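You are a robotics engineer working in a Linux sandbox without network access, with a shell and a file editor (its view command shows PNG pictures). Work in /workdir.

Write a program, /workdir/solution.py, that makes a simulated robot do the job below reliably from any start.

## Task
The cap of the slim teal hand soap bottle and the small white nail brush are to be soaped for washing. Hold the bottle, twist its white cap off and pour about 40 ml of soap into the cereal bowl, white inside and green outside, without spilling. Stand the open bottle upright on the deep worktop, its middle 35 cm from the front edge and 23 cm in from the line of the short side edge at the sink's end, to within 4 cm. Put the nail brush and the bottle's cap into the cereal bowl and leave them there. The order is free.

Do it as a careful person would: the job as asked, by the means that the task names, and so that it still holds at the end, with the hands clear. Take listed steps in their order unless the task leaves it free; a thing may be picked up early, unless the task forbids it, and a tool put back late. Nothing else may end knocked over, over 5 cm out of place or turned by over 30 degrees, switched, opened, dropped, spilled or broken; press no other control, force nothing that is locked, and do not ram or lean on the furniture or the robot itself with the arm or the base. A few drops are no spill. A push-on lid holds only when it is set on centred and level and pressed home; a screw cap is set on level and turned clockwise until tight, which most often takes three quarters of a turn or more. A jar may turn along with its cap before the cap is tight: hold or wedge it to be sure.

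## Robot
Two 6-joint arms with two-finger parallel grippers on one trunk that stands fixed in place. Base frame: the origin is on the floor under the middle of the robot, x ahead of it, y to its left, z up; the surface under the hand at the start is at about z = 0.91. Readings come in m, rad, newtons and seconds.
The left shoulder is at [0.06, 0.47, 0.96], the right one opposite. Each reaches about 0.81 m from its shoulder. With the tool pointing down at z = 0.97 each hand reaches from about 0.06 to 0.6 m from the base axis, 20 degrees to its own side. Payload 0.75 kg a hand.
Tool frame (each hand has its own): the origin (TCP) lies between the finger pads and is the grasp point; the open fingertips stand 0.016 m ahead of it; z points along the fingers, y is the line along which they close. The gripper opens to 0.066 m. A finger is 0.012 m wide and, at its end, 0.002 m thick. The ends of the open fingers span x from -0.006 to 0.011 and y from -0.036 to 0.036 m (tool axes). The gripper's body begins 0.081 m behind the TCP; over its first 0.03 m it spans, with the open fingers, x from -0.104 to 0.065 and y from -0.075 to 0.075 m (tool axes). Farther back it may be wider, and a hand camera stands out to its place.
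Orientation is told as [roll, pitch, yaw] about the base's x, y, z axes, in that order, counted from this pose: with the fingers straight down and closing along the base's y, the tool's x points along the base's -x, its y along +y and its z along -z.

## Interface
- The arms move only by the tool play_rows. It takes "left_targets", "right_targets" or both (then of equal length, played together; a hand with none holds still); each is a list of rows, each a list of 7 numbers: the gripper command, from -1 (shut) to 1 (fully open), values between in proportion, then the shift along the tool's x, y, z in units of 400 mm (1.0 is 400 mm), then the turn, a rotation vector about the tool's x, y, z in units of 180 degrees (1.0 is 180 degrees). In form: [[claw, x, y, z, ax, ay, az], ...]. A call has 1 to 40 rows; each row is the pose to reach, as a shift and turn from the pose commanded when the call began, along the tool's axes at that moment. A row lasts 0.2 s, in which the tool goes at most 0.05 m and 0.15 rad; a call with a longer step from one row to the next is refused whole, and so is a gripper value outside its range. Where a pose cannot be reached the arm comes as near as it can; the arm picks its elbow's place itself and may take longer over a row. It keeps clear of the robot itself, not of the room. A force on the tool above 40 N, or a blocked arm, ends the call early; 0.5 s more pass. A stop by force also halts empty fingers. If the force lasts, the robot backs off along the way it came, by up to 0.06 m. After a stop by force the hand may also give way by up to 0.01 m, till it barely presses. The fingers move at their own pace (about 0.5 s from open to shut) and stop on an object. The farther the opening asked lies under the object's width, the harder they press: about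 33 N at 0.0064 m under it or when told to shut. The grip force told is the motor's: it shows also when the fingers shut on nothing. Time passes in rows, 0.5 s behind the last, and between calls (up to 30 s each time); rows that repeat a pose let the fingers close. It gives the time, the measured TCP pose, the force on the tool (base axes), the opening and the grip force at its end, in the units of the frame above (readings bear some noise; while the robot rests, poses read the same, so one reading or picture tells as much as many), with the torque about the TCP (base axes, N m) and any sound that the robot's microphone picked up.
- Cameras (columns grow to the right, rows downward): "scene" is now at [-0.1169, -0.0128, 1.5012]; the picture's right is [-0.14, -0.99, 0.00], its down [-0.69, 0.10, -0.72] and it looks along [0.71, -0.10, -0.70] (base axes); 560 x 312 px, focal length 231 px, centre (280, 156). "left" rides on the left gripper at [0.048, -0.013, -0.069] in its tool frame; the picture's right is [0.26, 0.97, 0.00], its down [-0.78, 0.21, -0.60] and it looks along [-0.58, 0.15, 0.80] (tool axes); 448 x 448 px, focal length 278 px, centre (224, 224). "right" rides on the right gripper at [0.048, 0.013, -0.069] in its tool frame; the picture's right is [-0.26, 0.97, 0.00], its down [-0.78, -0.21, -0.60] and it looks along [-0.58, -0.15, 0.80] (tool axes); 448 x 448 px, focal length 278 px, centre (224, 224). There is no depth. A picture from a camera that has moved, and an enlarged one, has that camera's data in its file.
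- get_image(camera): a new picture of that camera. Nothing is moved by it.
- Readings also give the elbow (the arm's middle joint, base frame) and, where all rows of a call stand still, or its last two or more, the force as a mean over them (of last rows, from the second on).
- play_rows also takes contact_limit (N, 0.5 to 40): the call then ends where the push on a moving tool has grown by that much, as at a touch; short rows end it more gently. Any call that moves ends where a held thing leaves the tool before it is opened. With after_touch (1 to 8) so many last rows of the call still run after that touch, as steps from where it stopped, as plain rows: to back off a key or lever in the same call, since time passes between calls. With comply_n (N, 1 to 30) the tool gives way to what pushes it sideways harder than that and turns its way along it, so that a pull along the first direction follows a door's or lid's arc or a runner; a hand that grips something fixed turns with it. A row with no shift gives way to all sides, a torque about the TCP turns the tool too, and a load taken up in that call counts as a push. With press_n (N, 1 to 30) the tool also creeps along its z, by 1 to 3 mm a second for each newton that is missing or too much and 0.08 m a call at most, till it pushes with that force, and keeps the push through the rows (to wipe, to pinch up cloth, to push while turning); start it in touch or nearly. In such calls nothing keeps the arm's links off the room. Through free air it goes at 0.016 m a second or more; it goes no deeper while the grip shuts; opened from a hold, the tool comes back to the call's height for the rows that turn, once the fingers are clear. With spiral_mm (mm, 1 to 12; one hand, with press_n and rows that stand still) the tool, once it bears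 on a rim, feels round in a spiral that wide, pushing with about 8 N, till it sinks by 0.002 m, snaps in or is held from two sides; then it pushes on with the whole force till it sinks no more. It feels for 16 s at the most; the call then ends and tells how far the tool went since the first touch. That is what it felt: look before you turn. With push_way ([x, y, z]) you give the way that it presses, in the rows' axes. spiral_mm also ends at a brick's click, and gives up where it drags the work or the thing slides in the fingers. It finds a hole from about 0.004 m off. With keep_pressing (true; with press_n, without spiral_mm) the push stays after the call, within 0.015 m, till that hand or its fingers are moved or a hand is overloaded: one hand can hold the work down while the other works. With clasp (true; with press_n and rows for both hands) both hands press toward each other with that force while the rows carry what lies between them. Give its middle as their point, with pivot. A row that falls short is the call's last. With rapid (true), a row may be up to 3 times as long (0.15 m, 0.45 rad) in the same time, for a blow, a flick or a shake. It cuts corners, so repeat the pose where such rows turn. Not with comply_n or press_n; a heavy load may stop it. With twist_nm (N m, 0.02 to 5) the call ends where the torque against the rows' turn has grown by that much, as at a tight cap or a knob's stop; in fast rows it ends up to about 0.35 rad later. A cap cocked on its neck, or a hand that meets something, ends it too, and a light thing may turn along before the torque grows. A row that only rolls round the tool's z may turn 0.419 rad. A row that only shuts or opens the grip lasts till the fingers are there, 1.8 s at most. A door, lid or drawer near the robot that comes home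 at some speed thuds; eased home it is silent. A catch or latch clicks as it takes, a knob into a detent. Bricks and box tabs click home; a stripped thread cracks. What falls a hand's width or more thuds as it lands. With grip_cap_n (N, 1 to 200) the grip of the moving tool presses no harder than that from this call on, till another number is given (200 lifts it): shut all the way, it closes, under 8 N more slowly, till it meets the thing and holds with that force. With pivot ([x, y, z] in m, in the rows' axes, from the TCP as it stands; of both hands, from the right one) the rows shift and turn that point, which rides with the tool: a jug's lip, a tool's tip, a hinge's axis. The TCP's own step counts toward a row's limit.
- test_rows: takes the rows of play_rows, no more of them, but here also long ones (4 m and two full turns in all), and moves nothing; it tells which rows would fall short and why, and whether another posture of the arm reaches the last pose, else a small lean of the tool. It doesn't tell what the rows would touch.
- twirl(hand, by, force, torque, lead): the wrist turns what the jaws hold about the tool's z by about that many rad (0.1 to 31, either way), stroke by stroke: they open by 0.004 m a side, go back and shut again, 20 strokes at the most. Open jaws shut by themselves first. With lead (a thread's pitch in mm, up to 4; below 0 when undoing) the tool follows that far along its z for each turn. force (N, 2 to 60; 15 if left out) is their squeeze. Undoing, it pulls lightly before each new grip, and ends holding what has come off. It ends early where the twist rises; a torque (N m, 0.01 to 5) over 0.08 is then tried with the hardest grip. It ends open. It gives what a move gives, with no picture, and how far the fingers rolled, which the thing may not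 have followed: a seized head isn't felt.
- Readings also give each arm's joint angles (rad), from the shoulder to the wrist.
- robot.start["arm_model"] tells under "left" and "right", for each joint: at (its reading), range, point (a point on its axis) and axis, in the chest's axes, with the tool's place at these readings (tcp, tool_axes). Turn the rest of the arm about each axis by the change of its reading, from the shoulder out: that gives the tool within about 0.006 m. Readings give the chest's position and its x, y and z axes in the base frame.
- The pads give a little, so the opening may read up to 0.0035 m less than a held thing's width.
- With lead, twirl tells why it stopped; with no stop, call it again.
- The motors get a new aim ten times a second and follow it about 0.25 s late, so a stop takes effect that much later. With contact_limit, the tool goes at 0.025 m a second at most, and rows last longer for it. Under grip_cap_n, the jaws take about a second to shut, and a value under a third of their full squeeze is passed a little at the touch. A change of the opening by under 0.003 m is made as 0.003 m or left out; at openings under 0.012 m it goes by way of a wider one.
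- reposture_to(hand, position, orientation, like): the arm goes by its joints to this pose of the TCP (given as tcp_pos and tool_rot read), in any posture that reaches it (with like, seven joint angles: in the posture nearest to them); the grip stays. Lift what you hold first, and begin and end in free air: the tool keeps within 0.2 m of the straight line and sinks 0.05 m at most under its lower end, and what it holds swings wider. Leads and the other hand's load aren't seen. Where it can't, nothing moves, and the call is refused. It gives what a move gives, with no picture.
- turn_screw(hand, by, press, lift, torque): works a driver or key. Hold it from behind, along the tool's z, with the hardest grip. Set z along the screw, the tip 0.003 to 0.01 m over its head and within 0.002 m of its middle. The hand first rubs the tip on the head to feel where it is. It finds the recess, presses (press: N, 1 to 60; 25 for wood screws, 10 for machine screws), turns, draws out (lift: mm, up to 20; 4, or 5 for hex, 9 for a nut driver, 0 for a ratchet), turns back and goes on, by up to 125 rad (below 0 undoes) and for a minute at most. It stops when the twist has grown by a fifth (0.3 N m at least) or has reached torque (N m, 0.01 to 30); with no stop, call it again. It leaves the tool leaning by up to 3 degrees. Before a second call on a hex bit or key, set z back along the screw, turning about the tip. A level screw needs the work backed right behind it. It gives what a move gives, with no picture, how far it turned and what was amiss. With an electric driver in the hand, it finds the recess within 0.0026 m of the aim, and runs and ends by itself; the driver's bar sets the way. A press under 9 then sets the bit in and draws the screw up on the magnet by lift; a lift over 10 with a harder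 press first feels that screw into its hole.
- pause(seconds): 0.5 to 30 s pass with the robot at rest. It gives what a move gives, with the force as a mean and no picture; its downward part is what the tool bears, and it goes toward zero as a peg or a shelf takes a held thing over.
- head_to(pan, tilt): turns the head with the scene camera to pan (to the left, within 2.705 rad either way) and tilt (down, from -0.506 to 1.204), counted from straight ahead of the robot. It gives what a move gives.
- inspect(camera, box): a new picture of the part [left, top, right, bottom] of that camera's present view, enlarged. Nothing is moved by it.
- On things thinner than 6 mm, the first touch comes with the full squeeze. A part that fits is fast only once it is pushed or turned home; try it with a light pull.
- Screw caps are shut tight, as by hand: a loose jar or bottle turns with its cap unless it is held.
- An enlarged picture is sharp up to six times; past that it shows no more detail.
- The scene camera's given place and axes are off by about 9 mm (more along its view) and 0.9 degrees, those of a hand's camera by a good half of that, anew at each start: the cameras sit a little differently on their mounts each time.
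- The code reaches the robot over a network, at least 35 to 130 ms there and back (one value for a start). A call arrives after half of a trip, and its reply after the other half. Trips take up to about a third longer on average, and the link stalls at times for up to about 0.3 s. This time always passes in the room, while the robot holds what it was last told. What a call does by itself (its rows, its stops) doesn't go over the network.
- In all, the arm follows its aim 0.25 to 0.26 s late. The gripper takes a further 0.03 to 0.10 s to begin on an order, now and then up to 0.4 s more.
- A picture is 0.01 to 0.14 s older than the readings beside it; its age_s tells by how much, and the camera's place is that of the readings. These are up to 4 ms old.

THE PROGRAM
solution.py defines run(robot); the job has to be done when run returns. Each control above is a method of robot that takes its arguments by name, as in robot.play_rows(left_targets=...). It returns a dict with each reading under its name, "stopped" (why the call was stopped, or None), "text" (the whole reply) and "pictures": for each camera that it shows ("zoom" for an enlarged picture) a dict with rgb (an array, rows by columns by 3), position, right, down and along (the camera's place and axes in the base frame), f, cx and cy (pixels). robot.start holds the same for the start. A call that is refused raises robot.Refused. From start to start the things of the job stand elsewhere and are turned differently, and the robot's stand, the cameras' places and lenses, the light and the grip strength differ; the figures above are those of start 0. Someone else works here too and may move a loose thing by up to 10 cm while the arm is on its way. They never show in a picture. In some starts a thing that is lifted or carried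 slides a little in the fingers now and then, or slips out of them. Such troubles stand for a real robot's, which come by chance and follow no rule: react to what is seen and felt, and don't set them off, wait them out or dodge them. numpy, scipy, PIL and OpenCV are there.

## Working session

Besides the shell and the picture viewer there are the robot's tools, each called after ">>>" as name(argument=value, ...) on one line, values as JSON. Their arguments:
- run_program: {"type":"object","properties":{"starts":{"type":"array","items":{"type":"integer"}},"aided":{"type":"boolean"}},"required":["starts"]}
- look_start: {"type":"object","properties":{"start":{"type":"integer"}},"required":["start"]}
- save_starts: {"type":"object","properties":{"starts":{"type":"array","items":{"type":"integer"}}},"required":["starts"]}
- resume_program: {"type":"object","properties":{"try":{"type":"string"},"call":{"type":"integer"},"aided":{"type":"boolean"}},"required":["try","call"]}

Start 0 reads:
time_s: 0.0
left_tcp_pos: [0.3003, 0.4703, 1.158]
left_tool_rot: [-0.002, 0.009, -0.002]
left_contact_force: [0.8, -1.0, -0.1]
left_moment: [0.0, 0.0, 0.02]
left_width: 0.0661
left_grip_force: 0.0
left_joint angles: [-0.002, -0.335, 0.0, 1.585, 0.002, 1.901, -0.005]
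left_elbow: [0.0171, 0.47, 1.263]
right_tcp_pos: [0.2691, -0.1102, 1.1849]
right_tool_rot: [-0.01, 0.003, 0.0]
right_contact_force: [0.2, 0.2, 1.2]
right_moment: [-0.04, -0.01, 0.01]
right_width: 0.0661
right_grip_force: 0.1
right_joint angles: [1.045, 0.401, 0.0, 0.56, 0.0, 2.19, 1.044]
right_elbow: [0.146, -0.3212, 1.2132]
chest position: [-0.0, -0.0001, 0.9598]
chest axes: [[1.0, 0.0, 0.0], [0.0, 1.0, 0.0], [0.0, 0.0, 1.0]]
head pan, tilt: [-0.141, 0.771]
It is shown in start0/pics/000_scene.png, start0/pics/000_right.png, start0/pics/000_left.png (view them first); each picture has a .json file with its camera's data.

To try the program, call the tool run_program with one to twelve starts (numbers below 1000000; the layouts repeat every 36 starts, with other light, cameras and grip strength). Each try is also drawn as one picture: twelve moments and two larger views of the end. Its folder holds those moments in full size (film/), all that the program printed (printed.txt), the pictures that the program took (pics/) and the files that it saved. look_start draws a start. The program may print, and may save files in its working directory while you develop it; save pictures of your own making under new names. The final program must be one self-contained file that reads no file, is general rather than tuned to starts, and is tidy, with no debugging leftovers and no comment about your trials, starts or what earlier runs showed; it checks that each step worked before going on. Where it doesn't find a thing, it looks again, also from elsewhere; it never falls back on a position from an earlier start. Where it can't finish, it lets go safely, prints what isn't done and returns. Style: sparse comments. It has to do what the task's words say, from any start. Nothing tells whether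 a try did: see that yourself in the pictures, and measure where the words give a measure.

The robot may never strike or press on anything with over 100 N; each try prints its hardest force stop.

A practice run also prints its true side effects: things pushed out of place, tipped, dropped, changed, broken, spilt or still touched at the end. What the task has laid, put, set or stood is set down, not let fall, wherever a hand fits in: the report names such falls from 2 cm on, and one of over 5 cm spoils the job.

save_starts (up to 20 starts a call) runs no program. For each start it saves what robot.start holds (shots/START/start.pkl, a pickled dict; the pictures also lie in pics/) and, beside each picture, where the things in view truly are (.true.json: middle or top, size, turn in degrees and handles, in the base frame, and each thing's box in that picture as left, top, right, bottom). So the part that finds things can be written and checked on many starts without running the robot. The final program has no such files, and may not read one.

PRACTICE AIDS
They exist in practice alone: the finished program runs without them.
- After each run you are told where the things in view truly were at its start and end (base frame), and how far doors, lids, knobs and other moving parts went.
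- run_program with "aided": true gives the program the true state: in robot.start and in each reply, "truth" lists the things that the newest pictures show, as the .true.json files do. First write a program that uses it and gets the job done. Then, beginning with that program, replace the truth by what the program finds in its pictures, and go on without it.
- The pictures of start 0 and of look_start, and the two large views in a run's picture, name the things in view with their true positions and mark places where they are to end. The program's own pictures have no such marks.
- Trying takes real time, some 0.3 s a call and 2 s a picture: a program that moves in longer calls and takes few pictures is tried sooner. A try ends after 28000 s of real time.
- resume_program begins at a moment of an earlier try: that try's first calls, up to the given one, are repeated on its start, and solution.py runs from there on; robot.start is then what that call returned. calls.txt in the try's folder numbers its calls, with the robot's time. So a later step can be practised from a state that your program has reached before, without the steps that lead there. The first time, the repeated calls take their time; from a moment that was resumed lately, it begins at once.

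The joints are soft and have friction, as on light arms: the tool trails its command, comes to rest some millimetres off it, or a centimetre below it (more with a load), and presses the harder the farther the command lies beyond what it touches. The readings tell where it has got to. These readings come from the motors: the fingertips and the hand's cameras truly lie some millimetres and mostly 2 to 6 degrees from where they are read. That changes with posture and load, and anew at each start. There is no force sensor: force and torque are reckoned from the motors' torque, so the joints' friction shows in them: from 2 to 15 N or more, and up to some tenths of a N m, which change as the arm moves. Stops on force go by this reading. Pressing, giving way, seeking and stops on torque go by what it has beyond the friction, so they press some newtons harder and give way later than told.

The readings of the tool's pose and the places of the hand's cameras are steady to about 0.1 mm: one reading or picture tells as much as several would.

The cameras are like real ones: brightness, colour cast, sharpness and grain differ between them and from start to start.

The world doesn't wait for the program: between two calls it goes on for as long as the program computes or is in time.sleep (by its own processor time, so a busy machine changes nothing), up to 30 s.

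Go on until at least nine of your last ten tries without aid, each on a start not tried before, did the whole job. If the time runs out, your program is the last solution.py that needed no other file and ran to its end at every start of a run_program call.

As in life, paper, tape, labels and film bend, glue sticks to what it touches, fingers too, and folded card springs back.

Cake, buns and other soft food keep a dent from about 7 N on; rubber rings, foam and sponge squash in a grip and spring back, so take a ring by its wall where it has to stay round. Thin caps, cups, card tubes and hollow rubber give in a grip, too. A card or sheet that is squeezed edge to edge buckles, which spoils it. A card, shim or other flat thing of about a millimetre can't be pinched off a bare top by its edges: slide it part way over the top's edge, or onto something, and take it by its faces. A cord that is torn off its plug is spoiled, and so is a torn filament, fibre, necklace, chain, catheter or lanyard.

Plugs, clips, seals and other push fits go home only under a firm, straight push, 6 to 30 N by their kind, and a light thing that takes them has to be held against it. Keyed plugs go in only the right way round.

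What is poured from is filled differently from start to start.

```bash
cd /workdir; ls -laR . | head -50; cat start0/pics/*.json; nproc; free -g; python3 -c "import sys, cv2, numpy, scipy; print(sys.version, cv2.__version__, numpy.__version__, scipy.__version__)"; pip list 2>/dev/null
```

```text
.:
total 16
drwxr-xr-x  4 agent agent 4096 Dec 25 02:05 .
drwxr-xr-x 22 root  root  4096 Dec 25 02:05 ..
drwxr-xr-x  2 agent agent 4096 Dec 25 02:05 pics
drwxr-xr-x  3 agent agent 4096 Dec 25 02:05 start0

./pics:
total 8
drwxr-xr-x 2 agent agent 4096 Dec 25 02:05 .
drwxr-xr-x 4 agent agent 4096 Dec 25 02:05 ..

./start0:
total 12
drwxr-xr-x 3 agent agent 4096 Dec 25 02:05 .
drwxr-xr-x 4 agent agent 4096 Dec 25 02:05 ..
drwxr-xr-x 2 agent agent 4096 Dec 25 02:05 pics

./start0/pics:
total 872
drwxr-xr-x 2 agent agent   4096 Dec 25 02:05 .
drwxr-xr-x 3 agent agent   4096 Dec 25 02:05 ..
-rw-r--r-- 1 agent agent    198 Jan  1  1970 000_left.json
-rw-r--r-- 1 agent agent 271555 Jan  1  1970 000_left.png
-rw-r--r-- 1 agent agent    200 Jan  1  1970 000_right.json
-rw-r--r-- 1 agent agent 309181 Jan  1  1970 000_right.png
-rw-r--r-- 1 agent agent    200 Jan  1  1970 000_scene.json
-rw-r--r-- 1 agent agent 284479 Jan  1  1970 000_scene.png
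{"position": [0.2533, 0.458, 1.2272], "right": [-0.2529, 0.9675, -0.0001], "down": [0.7807, 0.2041, 0.5905], "along": [0.5713, 0.1493, -0.8069], "f": 277.8, "cx": 224.0, "cy": 224.0, "age_s": 0.027}{"position": [0.222, -0.0964, 1.2539], "right": [0.2575, 0.9662, -0.0105], "down": [0.7774, -0.2007, 0.5962], "along": [0.5739, -0.1617, -0.8028], "f": 277.8, "cx": 224.0, "cy": 224.0, "age_s": 0.041}{"position": [-0.1169, -0.0128, 1.5012], "right": [-0.1404, -0.9901, 0.0], "down": [-0.6909, 0.098, -0.7163], "along": [0.7092, -0.1006, -0.6978], "f": 231.2, "cx": 280.0, "cy": 156.0, "age_s": 0.044}2
               total        used        free      shared  buff/cache   available
Mem:               3           0           3           0           0           3
Swap:              0           0           0
3.13.15 (main, Aug  5 2026, 12:25:43) [GCC 15.3.0] 4.12.0 2.3.5 1.16.1
```

View /workdir/start0/pics/000_scene.png

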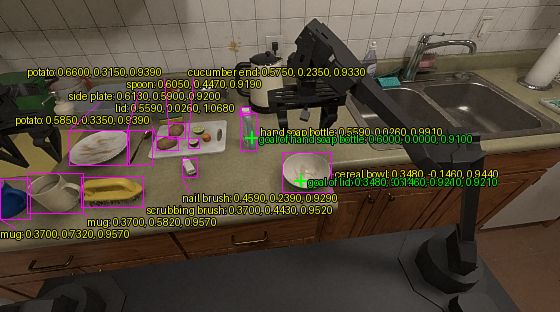

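View /workdir/start0/pics/000_right.png

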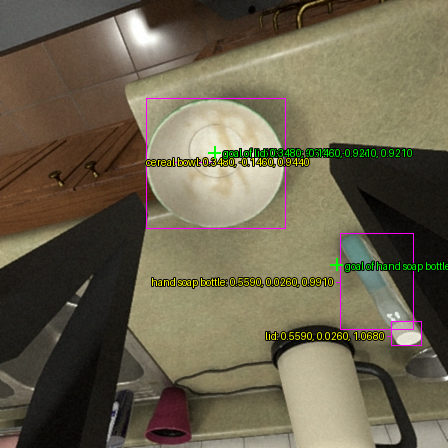

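View /workdir/start0/pics/000_left.png

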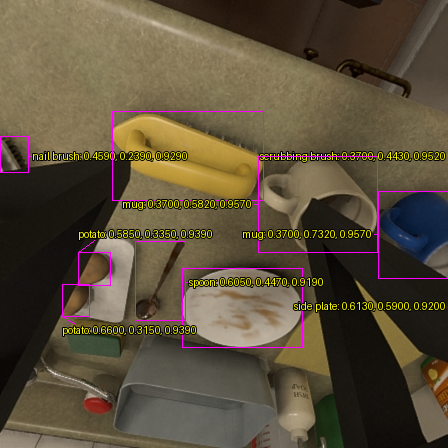

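>>> save_starts(starts=[0,1,2,3,4,5,6,7,8,9,10,11,12,13,14,15,16,17,18,19])

```text
shots/0: start.pkl, pics/000_scene.true.json, pics/000_right.true.json, pics/000_left.true.json
shots/1: start.pkl, pics/000_scene.true.json, pics/000_right.true.json, pics/000_left.true.json
shots/2: start.pkl, pics/000_scene.true.json, pics/000_right.true.json, pics/000_left.true.json
shots/3: start.pkl, pics/000_scene.true.json, pics/000_right.true.json, pics/000_left.true.json
shots/4: start.pkl, pics/000_scene.true.json, pics/000_right.true.json, pics/000_left.true.json
shots/5: start.pkl, pics/000_scene.true.json, pics/000_right.true.json, pics/000_left.true.json
shots/6: start.pkl, pics/000_scene.true.json, pics/000_right.true.json, pics/000_left.true.json
shots/7: start.pkl, pics/000_scene.true.json, pics/000_right.true.json, pics/000_left.true.json
shots/8: start.pkl, pics/000_scene.true.json, pics/000_right.true.json, pics/000_left.true.json
shots/9: start.pkl, pics/000_scene.true.json, pics/000_right.true.json, pics/000_left.true.json
shots/10: start.pkl, pics/000_scene.true.json, pics/000_right.true.json, pics/000_left.true.json
shots/11: start.pkl, pics/000_scene.true.json, pics/000_right.true.json, pics/000_left.true.json
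shots/12: start.pkl, pics/000_scene.true.json, pics/000_right.true.json, pics/000_left.true.json
shots/13: start.pkl, pics/000_scene.true.json, pics/000_right.true.json, pics/000_left.true.json
shots/14: start.pkl, pics/000_scene.true.json, pics/000_right.true.json, pics/000_left.true.json
shots/15: start.pkl, pics/000_scene.true.json, pics/000_right.true.json, pics/000_left.true.json
shots/16: start.pkl, pics/000_scene.true.json, pics/000_right.true.json, pics/000_left.true.json
shots/17: start.pkl, pics/000_scene.true.json, pics/000_right.true.json, pics/000_left.true.json
shots/18: start.pkl, pics/000_scene.true.json, pics/000_right.true.json, pics/000_left.true.json
shots/19: start.pkl, pics/000_scene.true.json, pics/000_right.true.json, pics/000_left.true.json
```

>>> save_starts(starts=[20,21,22,23,24,25,26,27,28,29,30,31,32,33,34,35])

```text
shots/20: start.pkl, pics/000_scene.true.json, pics/000_right.true.json, pics/000_left.true.json
shots/21: start.pkl, pics/000_scene.true.json, pics/000_right.true.json, pics/000_left.true.json
shots/22: start.pkl, pics/000_scene.true.json, pics/000_right.true.json, pics/000_left.true.json
shots/23: start.pkl, pics/000_scene.true.json, pics/000_right.true.json, pics/000_left.true.json
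shots/24: start.pkl, pics/000_scene.true.json, pics/000_right.true.json, pics/000_left.true.json
shots/25: start.pkl, pics/000_scene.true.json, pics/000_right.true.json, pics/000_left.true.json
shots/26: start.pkl, pics/000_scene.true.json, pics/000_right.true.json, pics/000_left.true.json
shots/27: start.pkl, pics/000_scene.true.json, pics/000_right.true.json, pics/000_left.true.json
shots/28: start.pkl, pics/000_scene.true.json, pics/000_right.true.json, pics/000_left.true.json
shots/29: start.pkl, pics/000_scene.true.json, pics/000_right.true.json, pics/000_left.true.json
shots/30: start.pkl, pics/000_scene.true.json, pics/000_right.true.json, pics/000_left.true.json
shots/31: start.pkl, pics/000_scene.true.json, pics/000_right.true.json, pics/000_left.true.json
shots/32: start.pkl, pics/000_scene.true.json, pics/000_right.true.json, pics/000_left.true.json
shots/33: start.pkl, pics/000_scene.true.json, pics/000_right.true.json, pics/000_left.true.json
shots/34: start.pkl, pics/000_scene.true.json, pics/000_right.true.json, pics/000_left.true.json
shots/35: start.pkl, pics/000_scene.true.json, pics/000_right.true.json, pics/000_left.true.json
```

```bash
cd /workdir; ls shots/0 shots/0/pics; cat shots/0/pics/000_scene.true.json; echo; python3 -c "
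import pickle
s=pickle.load(open('shots/0/start.pkl','rb'))
for k,v in s.items():
    if k=='pictures':
        for c,p in v.items(): print(c,{a:(b if a!='rgb' else b.shape) for a,b in p.items()})
    else: print(k,':',v)
"
```

```text
shots/0:
pics
start.pkl

shots/0/pics:
000_left.json
000_left.png
000_left.true.json
000_right.json
000_right.png
000_right.true.json
000_scene.json
000_scene.png
000_scene.true.json
{"time_s": 0.0, "things": [{"name": "hand soap bottle", "centre": [0.559, 0.026, 0.991], "size": [0.06, 0.033, 0.162], "yaw": -150.0, "tilt": 0, "foot_top_z": [0.91, 1.072], "box": [240, 113, 256, 150]}, {"name": "cereal bowl", "centre": [0.348, -0.146, 0.944], "size": [0.15, 0.148, 0.068], "yaw": -174.0, "tilt": 0, "foot_top_z": [0.91, 0.978], "box": [282, 152, 331, 192]}, {"name": "deep worktop", "top": [0.64, 0.42, 0.91], "size": [1.26, 0.74], "yaw": -90.0}, {"name": "nail brush", "centre": [0.459, 0.239, 0.929], "size": [0.072, 0.028, 0.038], "yaw": -154.0, "tilt": 0, "foot_top_z": [0.91, 0.948], "box": [182, 158, 197, 177]}, {"name": "lid", "centre": [0.559, 0.026, 1.068], "size": [0.027, 0.027, 0.015], "yaw": -150.0, "tilt": 0, "foot_top_z": [1.06, 1.075], "box": [241, 107, 250, 115]}, {"name": "scrubbing brush", "centre": [0.37, 0.443, 0.952], "size": [0.163, 0.063, 0.084], "yaw": -90.0, "tilt": 0, "foot_top_z": [0.91, 0.994], "handles": [[0.37, 0.453, 0.985]], "box": [81, 177, 143, 207]}, {"name": "mug", "centre": [0.37, 0.582, 0.957], "size": [0.116, 0.078, 0.095], "yaw": -90.0, "tilt": 0, "foot_top_z": [0.91, 1.005], "handles": [[0.37, 0.528, 0.965]], "box": [27, 173, 83, 213]}, {"name": "mug", "centre": [0.37, 0.732, 0.957], "size": [0.116, 0.078, 0.095], "yaw": -90.0, "tilt": 0, "foot_top_z": [0.91, 1.005], "handles": [[0.37, 0.678, 0.965]], "box":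 [0, 179, 30, 219]}, {"name": "potato", "centre": [0.585, 0.335, 0.939], "size": [0.076, 0.052, 0.036], "yaw": -70.0, "tilt": 0, "foot_top_z": [0.921, 0.957], "box": [156, 136, 178, 150]}, {"name": "side plate", "centre": [0.613, 0.59, 0.92], "size": [0.2, 0.197, 0.02], "yaw": -90.0, "tilt": 0, "foot_top_z": [0.91, 0.93], "box": [69, 130, 129, 165]}, {"name": "spoon", "centre": [0.605, 0.447, 0.919], "size": [0.189, 0.039, 0.018], "yaw": -10.0, "tilt": 0, "foot_top_z": [0.91, 0.928], "handles": [[0.579, 0.451, 0.918]], "box": [127, 130, 152, 165]}, {"name": "cucumber end", "centre": [0.575, 0.235, 0.933], "size": [0.038, 0.038, 0.025], "yaw": -90.0, "tilt": 0, "foot_top_z": [0.921, 0.946], "box": [188, 138, 199, 148]}, {"name": "potato", "centre": [0.66, 0.315, 0.939], "size": [0.076, 0.052, 0.036], "yaw": -20.0, "tilt": 0, "foot_top_z": [0.921, 0.957], "box": [168, 123, 185, 138]}]}
stopped : None
text : time_s: 0.0
left_tcp_pos: [0.3003, 0.4703, 1.158]
left_tool_rot: [-0.002, 0.009, -0.002]
left_contact_force: [0.8, -1.0, -0.1]
left_moment: [0.0, 0.0, 0.02]
left_width: 0.0661
left_grip_force: 0.0
left_joint angles: [-0.002, -0.335, 0.0, 1.585, 0.002, 1.901, -0.005]
left_elbow: [0.0171, 0.47, 1.263]
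right_tcp_pos: [0.2691, -0.1102, 1.1849]
right_tool_rot: [-0.01, 0.003, 0.0]
right_contact_force: [0.2, 0.2, 1.2]
right_moment: [-0.04, -0.01, 0.01]
right_width: 0.0661
right_grip_force: 0.1
right_joint angles: [1.045, 0.401, 0.0, 0.56, 0.0, 2.19, 1.044]
right_elbow: [0.146, -0.3212, 1.2132]
chest position: [-0.0, -0.0001, 0.9598]
chest axes: [[1.0, 0.0, 0.0], [0.0, 1.0, 0.0], [0.0, 0.0, 1.0]]
head pan, tilt: [-0.141, 0.771]
time_s : 0.0
left_tcp_pos : [0.3003, 0.4703, 1.158]
left_tool_rot : [-0.002, 0.009, -0.002]
left_contact_force : [0.8, -1.0, -0.1]
left_moment : [0.0, 0.0, 0.02]
left_width : 0.0661
left_grip_force : 0.0
left_joint angles : [-0.002, -0.335, 0.0, 1.585, 0.002, 1.901, -0.005]
left_elbow : [0.0171, 0.47, 1.263]
right_tcp_pos : [0.2691, -0.1102, 1.1849]
right_tool_rot : [-0.01, 0.003, 0.0]
right_contact_force : [0.2, 0.2, 1.2]
right_moment : [-0.04, -0.01, 0.01]
right_width : 0.0661
right_grip_force : 0.1
right_joint angles : [1.045, 0.401, 0.0, 0.56, 0.0, 2.19, 1.044]
right_elbow : [0.146, -0.3212, 1.2132]
chest position : [-0.0, -0.0001, 0.9598]
chest axes : [[1.0, 0.0, 0.0], [0.0, 1.0, 0.0], [0.0, 0.0, 1.0]]
head pan, tilt : [-0.141, 0.771]
scene {'position': array([-0.1169, -0.0128,  1.5012]), 'right': array([-0.1404, -0.9901,  0.    ]), 'down': array([-0.6909,  0.098 , -0.7163]), 'along': array([ 0.7092, -0.1006, -0.6978]), 'f': 231.2, 'cx': 280.0, 'cy': 156.0, 'age_s': 0.044, 'rgb': (312, 560, 3)}
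right {'position': array([ 0.222 , -0.0964,  1.2539]), 'right': array([ 0.2575,  0.9662, -0.0105]), 'down': array([ 0.7774, -0.2007,  0.5962]), 'along': array([ 0.5739, -0.1617, -0.8028]), 'f': 277.8, 'cx': 224.0, 'cy': 224.0, 'age_s': 0.041, 'rgb': (448, 448, 3)}
left {'position': array([0.2533, 0.458 , 1.2272]), 'right': array([-2.529e-01,  9.675e-01, -1.000e-04]), 'down': array([0.7807, 0.2041, 0.5905]), 'along': array([ 0.5713,  0.1493, -0.8069]), 'f': 277.8, 'cx': 224.0, 'cy': 224.0, 'age_s': 0.027, 'rgb': (448, 448, 3)}
arm_model : {'left': {'at': [-0.00262, -0.3358, 0.00017, 1.58511, 0.00192, 1.90136, -0.00471], 'range': [[-3.05433, 3.05433], [-1.81514, 1.22173], [0.0, 0.0], [0.03491, 3.10669], [-3.05433, 3.05433], [-1.8326, 2.19911], [-3.05433, 3.05433]], 'point': [[0.06, 0.47, -0.048], [0.06, 0.47, 0.0], [0.06, 0.47, 0.0], [0.0174, 0.4699, 0.3029], [0.2071, 0.4704, 0.3661], [0.302, 0.4706, 0.3977], [0.301, 0.4704, 0.2929]], 'axis': [[0.0, 0.0, -1.0], [-0.0026, 1.0, 0.0], [0.0, 0.0, 0.0], [-0.0026, 1.0, 0.0], [-0.9487, -0.0024, -0.316], [-0.002, 1.0, -0.0018], [0.009, 0.0018, 1.0]], 'slides': [False, False, False, False, False, False, False], 'tcp': [0.3003, 0.4703, 0.1979], 'tool_axes': [[-1.0, 0.002, 0.0082], [0.002, 1.0, -0.0018], [-0.0082, -0.0018, -1.0]]}, 'right': {'at': [1.0451, 0.4016, 0.0, 0.5599, -0.00087, 2.19091, 1.04441], 'range': [[-3.05433, 3.05433], [-1.81514, 1.22173], [0.0, 0.0], [0.03491, 3.10669], [-3.05433, 3.05433], [-1.8326, 2.19911], [-3.05433, 3.05433]], 'point': [[0.06, -0.47, -0.0481], [0.06, -0.47, 0.0], [0.06, -0.47, 0.0], [0.1464, -0.3211, 0.2528], [0.2287, -0.1792, 0.3673], [0.2698, -0.1083, 0.4245], [0.2693, -0.1093, 0.3198]], 'axis': [[0.0, 0.0, 1.0], [-0.865, 0.5018, 0.0], [0.0, 0.0, 0.0], [-0.865, 0.5018, 0.0], [0.4115, 0.7094,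 0.5722], [-0.8648, 0.5021, -0.0007], [-0.0049, -0.0098, -0.9999]], 'slides': [False, False, False, False, False, False, False], 'tcp': [0.2689, -0.1103, 0.2248], 'tool_axes': [[-1.0, 0.0004, 0.0041], [0.0004, 1.0, -0.0098], [-0.0042, -0.0098, -0.9999]]}}
```

```bash
cd /workdir; cat > lst.py <<'E'
import json,pickle,numpy as np
for i in range(36):
    s=pickle.load(open(f'shots/{i}/start.pkl','rb'))
    th={}
    for c in ('scene','left','right'):
        for t in json.load(open(f'shots/{i}/pics/000_{c}.true.json'))['things']:
            th.setdefault(t['name'],t)
    def f(n):
        t=th.get(n)
        if not t: return '---'
        return f"{t.get('centre',t.get('top'))} {t['yaw']:6.0f}"
    print(i,'B',f('hand soap bottle'),'| W',f('cereal bowl'),'| N',f('nail brush'),'| T',f('deep worktop'), th['deep worktop']['size'] if 'deep worktop' in th else '', s['head pan, tilt'], s['left_tcp_pos'], s['right_tcp_pos'])
    print('    ', [th[n]['size'] for n in ('hand soap bottle','cereal bowl','nail brush','lid') if n in th], sorted(set(th)-{'hand soap bottle','cereal bowl','nail brush','lid','deep worktop'}))
E
python3 lst.py
cat > mont.py <<'E'
import sys,cv2,numpy as np
def mont(files,out,cols=3,scale=1.0):
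    ims=[cv2.imread(f) for f in files]
    ims=[cv2.resize(i,None,fx=scale,fy=scale,interpolation=cv2.INTER_CUBIC if scale>1 else cv2.INTER_AREA) for i in ims]
    h=max(i.shape[0] for i in ims); w=max(i.shape[1] for i in ims)
    rows=(len(ims)+cols-1)//cols
    M=np.zeros((rows*h,cols*w,3),np.uint8)
    for k,i in enumerate(ims):
        i=i.copy()
        lab='/'.join(files[k].split('/')[-3:])
        cv2.putText(i,lab,(3,12),0,0.4,(0,255,255),1)
        M[k//cols*h:k//cols*h+i.shape[0],k%cols*w:k%cols*w+i.shape[1]]=i
    cv2.imwrite(out,M)
if __name__=='__main__':
    mont(sys.argv[4:],sys.argv[1],int(sys.argv[2]),float(sys.argv[3]))
E
mkdir -p v; python3 mont.py v/a.png 3 1 $(for i in $(seq 0 11); do echo shots/$i/pics/000_scene.png; done)
```

```text
0 B [0.559, 0.026, 0.991]   -150 | W [0.348, -0.146, 0.944]   -174 | N [0.459, 0.239, 0.929]   -154 | T [0.64, 0.42, 0.91]    -90 [1.26, 0.74] [-0.141, 0.771] [0.3003, 0.4703, 1.158] [0.2691, -0.1102, 1.1849]
     [[0.06, 0.033, 0.162], [0.15, 0.148, 0.068], [0.072, 0.028, 0.038], [0.027, 0.027, 0.015]] ['cucumber end', 'mug', 'potato', 'scrubbing brush', 'side plate', 'spoon']
1 B [0.538, 0.068, 0.991]     22 | W [0.37, -0.145, 0.944]   -130 | N [0.358, 0.092, 0.929]    -74 | T [0.64, 0.42, 0.91]    -90 [1.26, 0.74] [-0.129, 0.918] [0.2609, 0.1281, 1.1848] [0.3006, -0.4695, 1.1582]
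     [[0.06, 0.033, 0.162], [0.15, 0.148, 0.068], [0.072, 0.028, 0.038], [0.027, 0.027, 0.015]] ['carrot top', 'cucumber end', 'scrubbing brush']
2 B [0.54, 0.158, 0.991]    138 | W [0.561, -0.057, 0.944]   -148 | N [0.35, 0.166, 0.929]    -81 | T [0.64, 0.52, 0.91]    -90 [1.26, 0.74] [0.269, 0.74] [0.2956, 0.1968, 1.1847] [0.3007, -0.4697, 1.1583]
     [[0.06, 0.033, 0.162], [0.15, 0.148, 0.068], [0.072, 0.028, 0.038], [0.027, 0.027, 0.015]] ['carrot top', 'cucumber end', 'potato', 'scrubbing brush']
3 B [0.529, -0.101, 0.991]      3 | W [0.408, -0.019, 0.944]     87 | N [0.546, 0.087, 0.929]    170 | T [0.64, 0.42, 0.91]    -90 [1.26, 0.74] [-0.361, 0.74] [0.2693, 0.1082, 1.1842] [0.2548, -0.1377, 1.1854]
     [[0.06, 0.033, 0.162], [0.15, 0.148, 0.068], [0.072, 0.028, 0.038], [0.027, 0.027, 0.015]] ['carrot top', 'cucumber end', 'scrubbing brush']
4 B [0.518, -0.12, 0.991]      2 | W [0.355, -0.196, 0.944]   -104 | N [0.372, -0.025, 0.929]     75 | T [0.64, 0.27, 0.91]    -90 [1.26, 0.74] [-0.164, 0.665] [0.3002, 0.4701, 1.158] [0.2909, -0.2031, 1.1855]
     [[0.06, 0.033, 0.162], [0.15, 0.148, 0.068], [0.072, 0.028, 0.038], [0.027, 0.027, 0.015]] ['mug', 'scrubbing brush', 'side plate', 'spoon', 'tumbler', 'wide utensil drawer']
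5 B [0.603, -0.164, 0.991]   -166 | W [0.457, -0.259, 0.944]    172 | N [0.487, 0.063, 0.929]     29 | T [0.69, 0.27, 0.91]    -90 [1.26, 0.74] [-0.077, 0.747] [0.3004, 0.47, 1.1578] [0.273, -0.2257, 1.1859]
     [[0.06, 0.033, 0.162], [0.15, 0.148, 0.068], [0.072, 0.028, 0.038], [0.027, 0.027, 0.015]] ['mug', 'scrubbing brush', 'side plate', 'tumbler']
6 B [0.556, -0.027, 0.991]    180 | W [0.404, -0.235, 0.944]    -96 | N [0.37, 0.169, 0.929]     50 | T [0.64, 0.32, 0.91]    -90 [1.26, 0.74] [-0.342, 0.894] [0.3008, 0.4705, 1.1581] [0.2582, -0.1326, 1.1846]
     [[0.06, 0.033, 0.162], [0.15, 0.148, 0.068], [0.072, 0.028, 0.038], [0.027, 0.027, 0.015]] ['mug', 'potato', 'scrubbing brush', 'side plate', 'spoon', 'wide utensil drawer']
7 B [0.603, -0.003, 0.991]    128 | W [0.407, -0.131, 0.944]     61 | N [0.401, 0.132, 0.929]    -46 | T [0.69, 0.37, 0.91]    -90 [1.26, 0.74] [-0.072, 0.714] [0.3003, 0.4698, 1.1582] [0.3003, -0.4703, 1.1586]
     [[0.06, 0.033, 0.162], [0.15, 0.148, 0.068], [0.072, 0.028, 0.038], [0.027, 0.027, 0.015]] ['mug', 'potato', 'scrubbing brush', 'side plate']
8 B [0.556, 0.16, 0.991]   -149 | W [0.334, -0.014, 0.944]    143 | N [0.351, 0.185, 0.929]    -72 | T [0.64, 0.52, 0.91]    -90 [1.26, 0.74] [-0.127, 0.689] [0.2741, 0.2248, 1.1851] [0.3003, -0.47, 1.1582]
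     [[0.06, 0.033, 0.162], [0.15, 0.148, 0.068], [0.072, 0.028, 0.038], [0.027, 0.027, 0.015]] ['carrot top', 'cucumber end', 'scrubbing brush']
9 B [0.53, 0.05, 0.991]     35 | W [0.364, -0.121, 0.944]    -72 | N [0.431, 0.138, 0.929]   -169 | T [0.64, 0.42, 0.91]    -90 [1.26, 0.74] [0.103, 0.841] [0.2602, 0.1286, 1.1846] [0.268, -0.1115, 1.1841]
     [[0.06, 0.033, 0.162], [0.15, 0.148, 0.068], [0.072, 0.028, 0.038], [0.027, 0.027, 0.015]] ['carrot top', 'cucumber end', 'scrubbing brush']
10 B [0.553, 0.175, 0.991]     81 | W [0.374, 0.042, 0.944]     99 | N [0.395, 0.322, 0.929]     50 | T [0.64, 0.52, 0.91]    -90 [1.26, 0.74] [0.009, 0.866] [0.2793, 0.2183, 1.1853] [0.3008, -0.4703, 1.1579]
     [[0.06, 0.033, 0.162], [0.15, 0.148, 0.068], [0.072, 0.028, 0.038], [0.027, 0.027, 0.015]] ['carrot top', 'cucumber end', 'scrubbing brush']
11 B [0.564, -0.069, 0.991]    106 | W [0.634, -0.213, 0.944]     75 | N [0.489, 0.227, 0.929]   -140 | T [0.69, 0.37, 0.91]    -90 [1.26, 0.74] [0.216, 0.799] [0.3004, 0.47, 1.1581] [0.2575, -0.1337, 1.1847]
     [[0.06, 0.033, 0.162], [0.15, 0.148, 0.068], [0.072, 0.028, 0.038], [0.027, 0.027, 0.015]] ['mug', 'potato', 'scrubbing brush', 'side plate']
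12 B [0.58, 0.022, 0.991]    -59 | W [0.429, -0.114, 0.944]    -39 | N [0.417, 0.167, 0.929]   -120 | T [0.69, 0.37, 0.91]    -90 [1.26, 0.74] [-0.054, 0.67] [0.2601, 0.1296, 1.1852] [0.2598, -0.1298, 1.1842]
     [[0.06, 0.033, 0.162], [0.15, 0.148, 0.068], [0.072, 0.028, 0.038], [0.027, 0.027, 0.015]] ['cucumber end', 'scrubbing brush']
13 B [0.6, -0.079, 0.991]    -84 | W [0.429, -0.211, 0.944]     31 | N [0.477, 0.035, 0.929]     88 | T [0.69, 0.32, 0.91]    -90 [1.26, 0.74] [-0.379, 0.764] [0.3005, 0.47, 1.1827] [0.2513, -0.1454, 1.1852]
     [[0.06, 0.033, 0.162], [0.15, 0.148, 0.068], [0.072, 0.028, 0.038], [0.027, 0.027, 0.015]] ['mug', 'scrubbing brush', 'side plate', 'tumbler']
14 B [0.563, 0.072, 0.991]      7 | W [0.372, -0.108, 0.944]    -83 | N [0.615, 0.127, 0.929]    173 | T [0.69, 0.47, 0.91]    -90 [1.26, 0.74] [-0.386, 0.627] [0.2526, 0.1429, 1.1844] [0.3007, -0.47, 1.1582]
     [[0.06, 0.033, 0.162], [0.15, 0.148, 0.068], [0.072, 0.028, 0.038], [0.027, 0.027, 0.015]] []
15 B [0.53, -0.08, 0.991]      0 | W [0.457, -0.245, 0.944]    143 | N [0.394, -0.028, 0.929]     54 | T [0.64, 0.32, 0.91]    -90 [1.26, 0.74] [-0.485, 0.808] [0.3001, 0.4702, 1.1579] [0.2972, -0.1934, 1.1854]
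     [[0.06, 0.033, 0.162], [0.15, 0.148, 0.068], [0.072, 0.028, 0.038], [0.027, 0.027, 0.015]] ['mug', 'potato', 'scrubbing brush', 'side plate', 'spoon', 'tumbler', 'wide utensil drawer']
16 B [0.59, -0.04, 0.991]   -136 | W [0.421, -0.136, 0.944]   -135 | N [0.375, 0.149, 0.929]   -167 | T [0.69, 0.37, 0.91]    -90 [1.26, 0.74] [0.117, 0.663] [0.3005, 0.4701, 1.1575] [0.261, -0.1265, 1.1846]
     [[0.06, 0.033, 0.162], [0.15, 0.148, 0.068], [0.072, 0.028, 0.038], [0.027, 0.027, 0.015]] ['mug', 'potato', 'scrubbing brush', 'side plate']
17 B [0.559, -0.084, 0.991]    173 | W [0.384, -0.129, 0.944]     18 | N [0.398, 0.104, 0.929]      4 | T [0.64, 0.32, 0.91]    -90 [1.26, 0.74] [-0.422, 0.674] [0.3008, 0.47, 1.1848] [0.2563, -0.1369, 1.1854]
     [[0.06, 0.033, 0.162], [0.15, 0.148, 0.068], [0.072, 0.028, 0.038], [0.027, 0.027, 0.015]] ['mug', 'potato', 'scrubbing brush', 'side plate', 'spoon', 'tumbler']
18 B [0.515, 0.067, 0.991]     91 | W [0.412, -0.153, 0.944]   -102 | N [0.478, 0.175, 0.929]     51 | T [0.64, 0.42, 0.91]    -90 [1.26, 0.74] [-0.079, 0.686] [0.2629, 0.1235, 1.1847] [0.266, -0.116, 1.1847]
     [[0.06, 0.033, 0.162], [0.15, 0.148, 0.068], [0.072, 0.028, 0.038], [0.027, 0.027, 0.015]] ['carrot top', 'cucumber end', 'scrubbing brush']
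19 B [0.532, 0.068, 0.991]    -37 | W [0.446, -0.144, 0.944]   -121 | N [0.417, 0.212, 0.929]    138 | T [0.64, 0.42, 0.91]    -90 [1.26, 0.74] [-0.112, 0.895] [0.2571, 0.1348, 1.1848] [0.3006, -0.4702, 1.1583]
     [[0.06, 0.033, 0.162], [0.15, 0.148, 0.068], [0.072, 0.028, 0.038], [0.027, 0.027, 0.015]] ['carrot top', 'cucumber end', 'scrubbing brush']
20 B [0.553, -0.069, 0.991]     42 | W [0.343, -0.162, 0.944]    174 | N [0.378, 0.243, 0.929]     12 | T [0.64, 0.42, 0.91]    -90 [1.26, 0.74] [-0.113, 0.67] [0.3007, 0.4704, 1.1576] [0.2678, -0.1119, 1.1845]
     [[0.06, 0.033, 0.162], [0.15, 0.148, 0.068], [0.072, 0.028, 0.038], [0.027, 0.027, 0.015]] ['cucumber end', 'mug', 'potato', 'scrubbing brush', 'side plate', 'spoon']
21 B [0.539, 0.174, 0.991]   -163 | W [0.383, 0.091, 0.944]     71 | N [0.495, 0.249, 0.929]   -145 | T [0.64, 0.62, 0.91]    -90 [1.26, 0.74] [0.497, 0.885] [0.2961, 0.2965, 1.2127] [0.3002, -0.4702, 1.1583]
     [[0.06, 0.033, 0.162], [0.15, 0.148, 0.068], [0.072, 0.028, 0.038], [0.027, 0.027, 0.015]] ['carrot top', 'cucumber end']
22 B [0.517, -0.078, 0.991]    -94 | W [0.363, -0.198, 0.944]     19 | N [0.414, 0.055, 0.929]     58 | T [0.64, 0.32, 0.91]    -90 [1.26, 0.74] [-0.473, 0.709] [0.3001, 0.4704, 1.1584] [0.2851, -0.2108, 1.1849]
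     [[0.06, 0.033, 0.162], [0.15, 0.148, 0.068], [0.072, 0.028, 0.038], [0.027, 0.027, 0.015]] ['mug', 'potato', 'scrubbing brush', 'side plate', 'spoon', 'tumbler', 'wide utensil drawer']
23 B [0.515, 0.11, 0.991]    -73 | W [0.522, -0.062, 0.944]      9 | N [0.366, 0.309, 0.929]     -1 | T [0.64, 0.52, 0.91]    -90 [1.26, 0.74] [0.389, 0.789] [0.2543, 0.1394, 1.1854] [0.3007, -0.4699, 1.1588]
     [[0.06, 0.033, 0.162], [0.15, 0.148, 0.068], [0.072, 0.028, 0.038], [0.027, 0.027, 0.015]] ['cucumber end']
24 B [0.594, -0.179, 0.991]     58 | W [0.418, -0.243, 0.944]    -76 | N [0.356, -0.039, 0.929]   -171 | T [0.69, 0.27, 0.91]    -90 [1.26, 0.74] [-0.585, 0.705] [0.3005, 0.4699, 1.1577] [0.3001, -0.2923, 1.1859]
     [[0.06, 0.033, 0.162], [0.15, 0.148, 0.068], [0.072, 0.028, 0.038], [0.027, 0.027, 0.015]] ['mug', 'scrubbing brush', 'side plate', 'tumbler']
25 B [0.542, 0.14, 0.991]   -173 | W [0.368, 0.082, 0.944]     87 | N [0.376, 0.288, 0.929]    -92 | T ---  [0.202, 0.71] [0.2763, 0.2219, 1.1855] [0.3007, -0.47, 1.1584]
     [[0.06, 0.033, 0.162], [0.15, 0.148, 0.068], [0.072, 0.028, 0.038], [0.027, 0.027, 0.015]] ['carrot top', 'cucumber end', 'potato', 'scrubbing brush']
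26 B [0.577, 0.19, 0.991]     41 | W [0.589, 0.0, 0.944]     59 | N [0.436, 0.257, 0.929]   -152 | T [0.69, 0.57, 0.91]    -90 [1.26, 0.74] [0.201, 0.728] [0.3128, 0.2775, 1.1853] [0.3005, -0.4698, 1.1582]
     [[0.06, 0.033, 0.162], [0.15, 0.148, 0.068], [0.072, 0.028, 0.038], [0.027, 0.027, 0.015]] ['carrot top', 'cucumber end', 'scrubbing brush']
27 B [0.519, 0.055, 0.991]    172 | W [0.382, -0.083, 0.944]     87 | N [0.452, 0.201, 0.929]   -179 | T [0.64, 0.42, 0.91]    -90 [1.26, 0.74] [-0.141, 0.639] [0.2561, 0.1368, 1.1854] [0.3006, -0.4701, 1.1583]
     [[0.06, 0.033, 0.162], [0.15, 0.148, 0.068], [0.072, 0.028, 0.038], [0.027, 0.027, 0.015]] ['carrot top', 'cucumber end', 'scrubbing brush']
28 B [0.564, 0.207, 0.991]     88 | W [0.401, 0.006, 0.944]    -66 | N [0.405, 0.274, 0.929]    118 | T [0.69, 0.57, 0.91]    -90 [1.26, 0.74] [-0.028, 0.656] [0.2838, 0.213, 1.1852] [0.3003, -0.4702, 1.1586]
     [[0.06, 0.033, 0.162], [0.15, 0.148, 0.068], [0.072, 0.028, 0.038], [0.027, 0.027, 0.015]] []
29 B [0.586, 0.003, 0.991]    131 | W [0.479, -0.16, 0.944]   -156 | N [0.409, 0.138, 0.929]    160 | T [0.69, 0.37, 0.91]    -90 [1.26, 0.74] [0.115, 0.787] [0.2632, 0.1217, 1.1851] [0.3029, -0.1844, 1.1848]
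     [[0.06, 0.033, 0.162], [0.15, 0.148, 0.068], [0.072, 0.028, 0.038], [0.027, 0.027, 0.015]] ['cucumber end', 'scrubbing brush']
30 B [0.606, 0.005, 0.991]   -107 | W [0.603, -0.213, 0.944]     -9 | N [0.419, 0.077, 0.929]     96 | T [0.69, 0.37, 0.91]    -90 [1.26, 0.74] [-0.127, 0.812] [0.3006, 0.47, 1.1823] [0.2506, -0.1462, 1.1851]
     [[0.06, 0.033, 0.162], [0.15, 0.148, 0.068], [0.072, 0.028, 0.038], [0.027, 0.027, 0.015]] ['mug', 'scrubbing brush']
31 B [0.549, -0.102, 0.991]   -118 | W [0.365, -0.181, 0.944]     53 | N [0.397, 0.172, 0.929]    126 | T [0.64, 0.32, 0.91]    -90 [1.26, 0.74] [-0.3, 0.74] [0.3007, 0.47, 1.1832] [0.3068, -0.1784, 1.1846]
     [[0.06, 0.033, 0.162], [0.15, 0.148, 0.068], [0.072, 0.028, 0.038], [0.027, 0.027, 0.015]] ['mug', 'potato', 'scrubbing brush', 'side plate', 'spoon', 'tumbler']
32 B [0.539, -0.157, 0.991]   -153 | W [0.38, -0.191, 0.944]    -24 | N [0.454, -0.021, 0.929]    103 | T [0.64, 0.32, 0.91]    -90 [1.26, 0.74] [0.061, 0.819] [0.3003, 0.4702, 1.1584] [0.2906, -0.2029, 1.1852]
     [[0.06, 0.033, 0.162], [0.15, 0.148, 0.068], [0.072, 0.028, 0.038], [0.027, 0.027, 0.015]] ['mug', 'potato', 'scrubbing brush', 'side plate', 'spoon', 'tumbler', 'wide utensil drawer']
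33 B [0.559, -0.102, 0.991]     15 | W [0.353, -0.188, 0.944]   -111 | N [0.39, 0.08, 0.929]      4 | T [0.64, 0.32, 0.91]    -90 [1.26, 0.74] [-0.457, 0.929] [0.3004, 0.4696, 1.1586] [0.2981, -0.1925, 1.1855]
     [[0.06, 0.033, 0.162], [0.15, 0.148, 0.068], [0.072, 0.028, 0.038], [0.027, 0.027, 0.015]] ['mug', 'potato', 'scrubbing brush', 'side plate', 'spoon', 'tumbler', 'wide utensil drawer']
34 B [0.517, 0.1, 0.991]    -45 | W [0.53, -0.028, 0.944]    -87 | N [0.326, 0.265, 0.929]   -118 | T [0.64, 0.52, 0.91]    -90 [1.26, 0.74] [0.419, 0.836] [0.2829, 0.2142, 1.1857] [0.3004, -0.47, 1.1581]
     [[0.06, 0.033, 0.162], [0.15, 0.148, 0.068], [0.072, 0.028, 0.038], [0.027, 0.027, 0.015]] ['carrot top', 'cucumber end', 'scrubbing brush']
35 B [0.549, 0.168, 0.991]     -6 | W [0.45, 0.005, 0.944]     31 | N [0.367, 0.278, 0.929]    -56 | T [0.64, 0.52, 0.91]    -90 [1.26, 0.74] [-0.145, 0.684] [0.2952, 0.1968, 1.1849] [0.3008, -0.4696, 1.1581]
     [[0.06, 0.033, 0.162], [0.15, 0.148, 0.068], [0.072, 0.028, 0.038], [0.027, 0.027, 0.015]] ['carrot top', 'cucumber end', 'potato', 'scrubbing brush', 'squeezed lime half']
```

View /workdir/v/a.png

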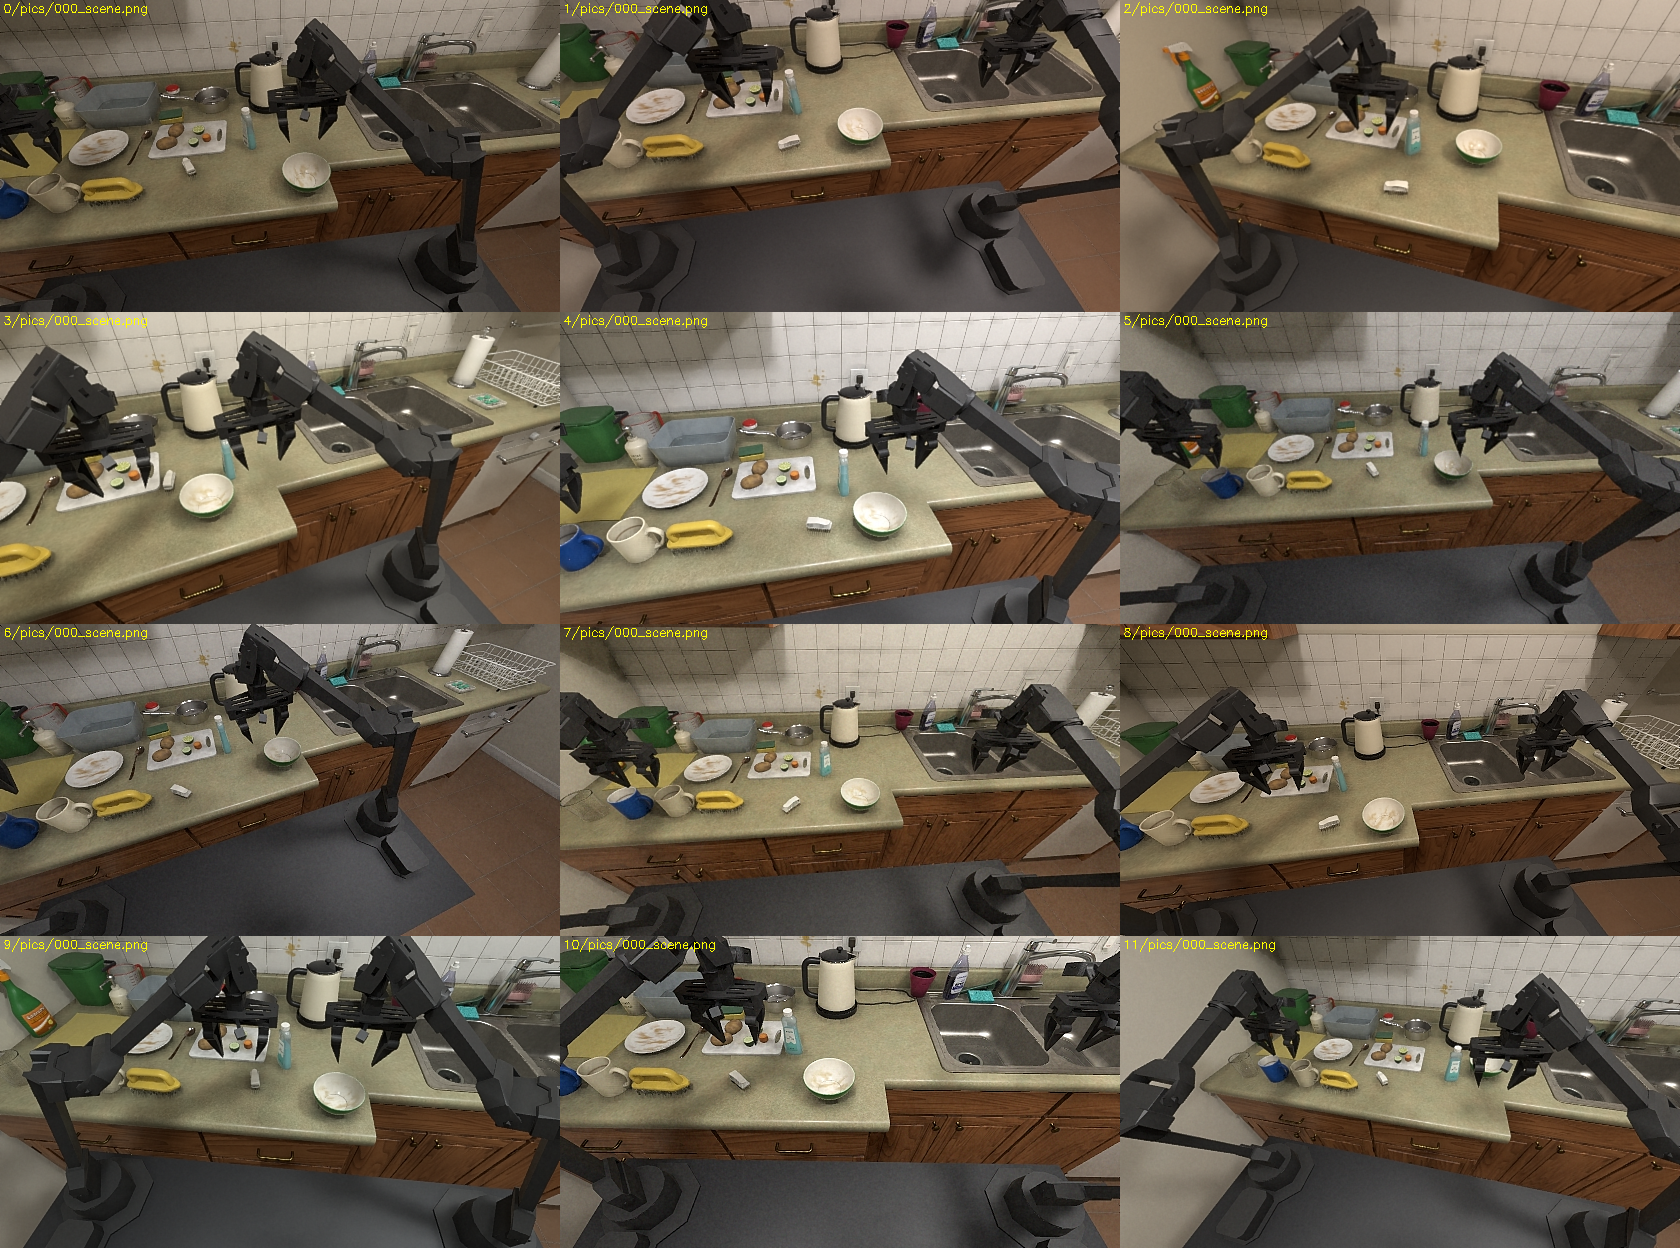

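```bash
cd /workdir; python3 mont.py v/a.png 4 1 shots/0/pics/000_right.png shots/1/pics/000_left.png shots/2/pics/000_left.png shots/3/pics/000_left.png shots/3/pics/000_right.png shots/4/pics/000_right.png shots/9/pics/000_left.png shots/9/pics/000_right.png shots/11/pics/000_right.png shots/14/pics/000_left.png shots/18/pics/000_right.png shots/30/pics/000_right.png
```

```text
(no output)
```

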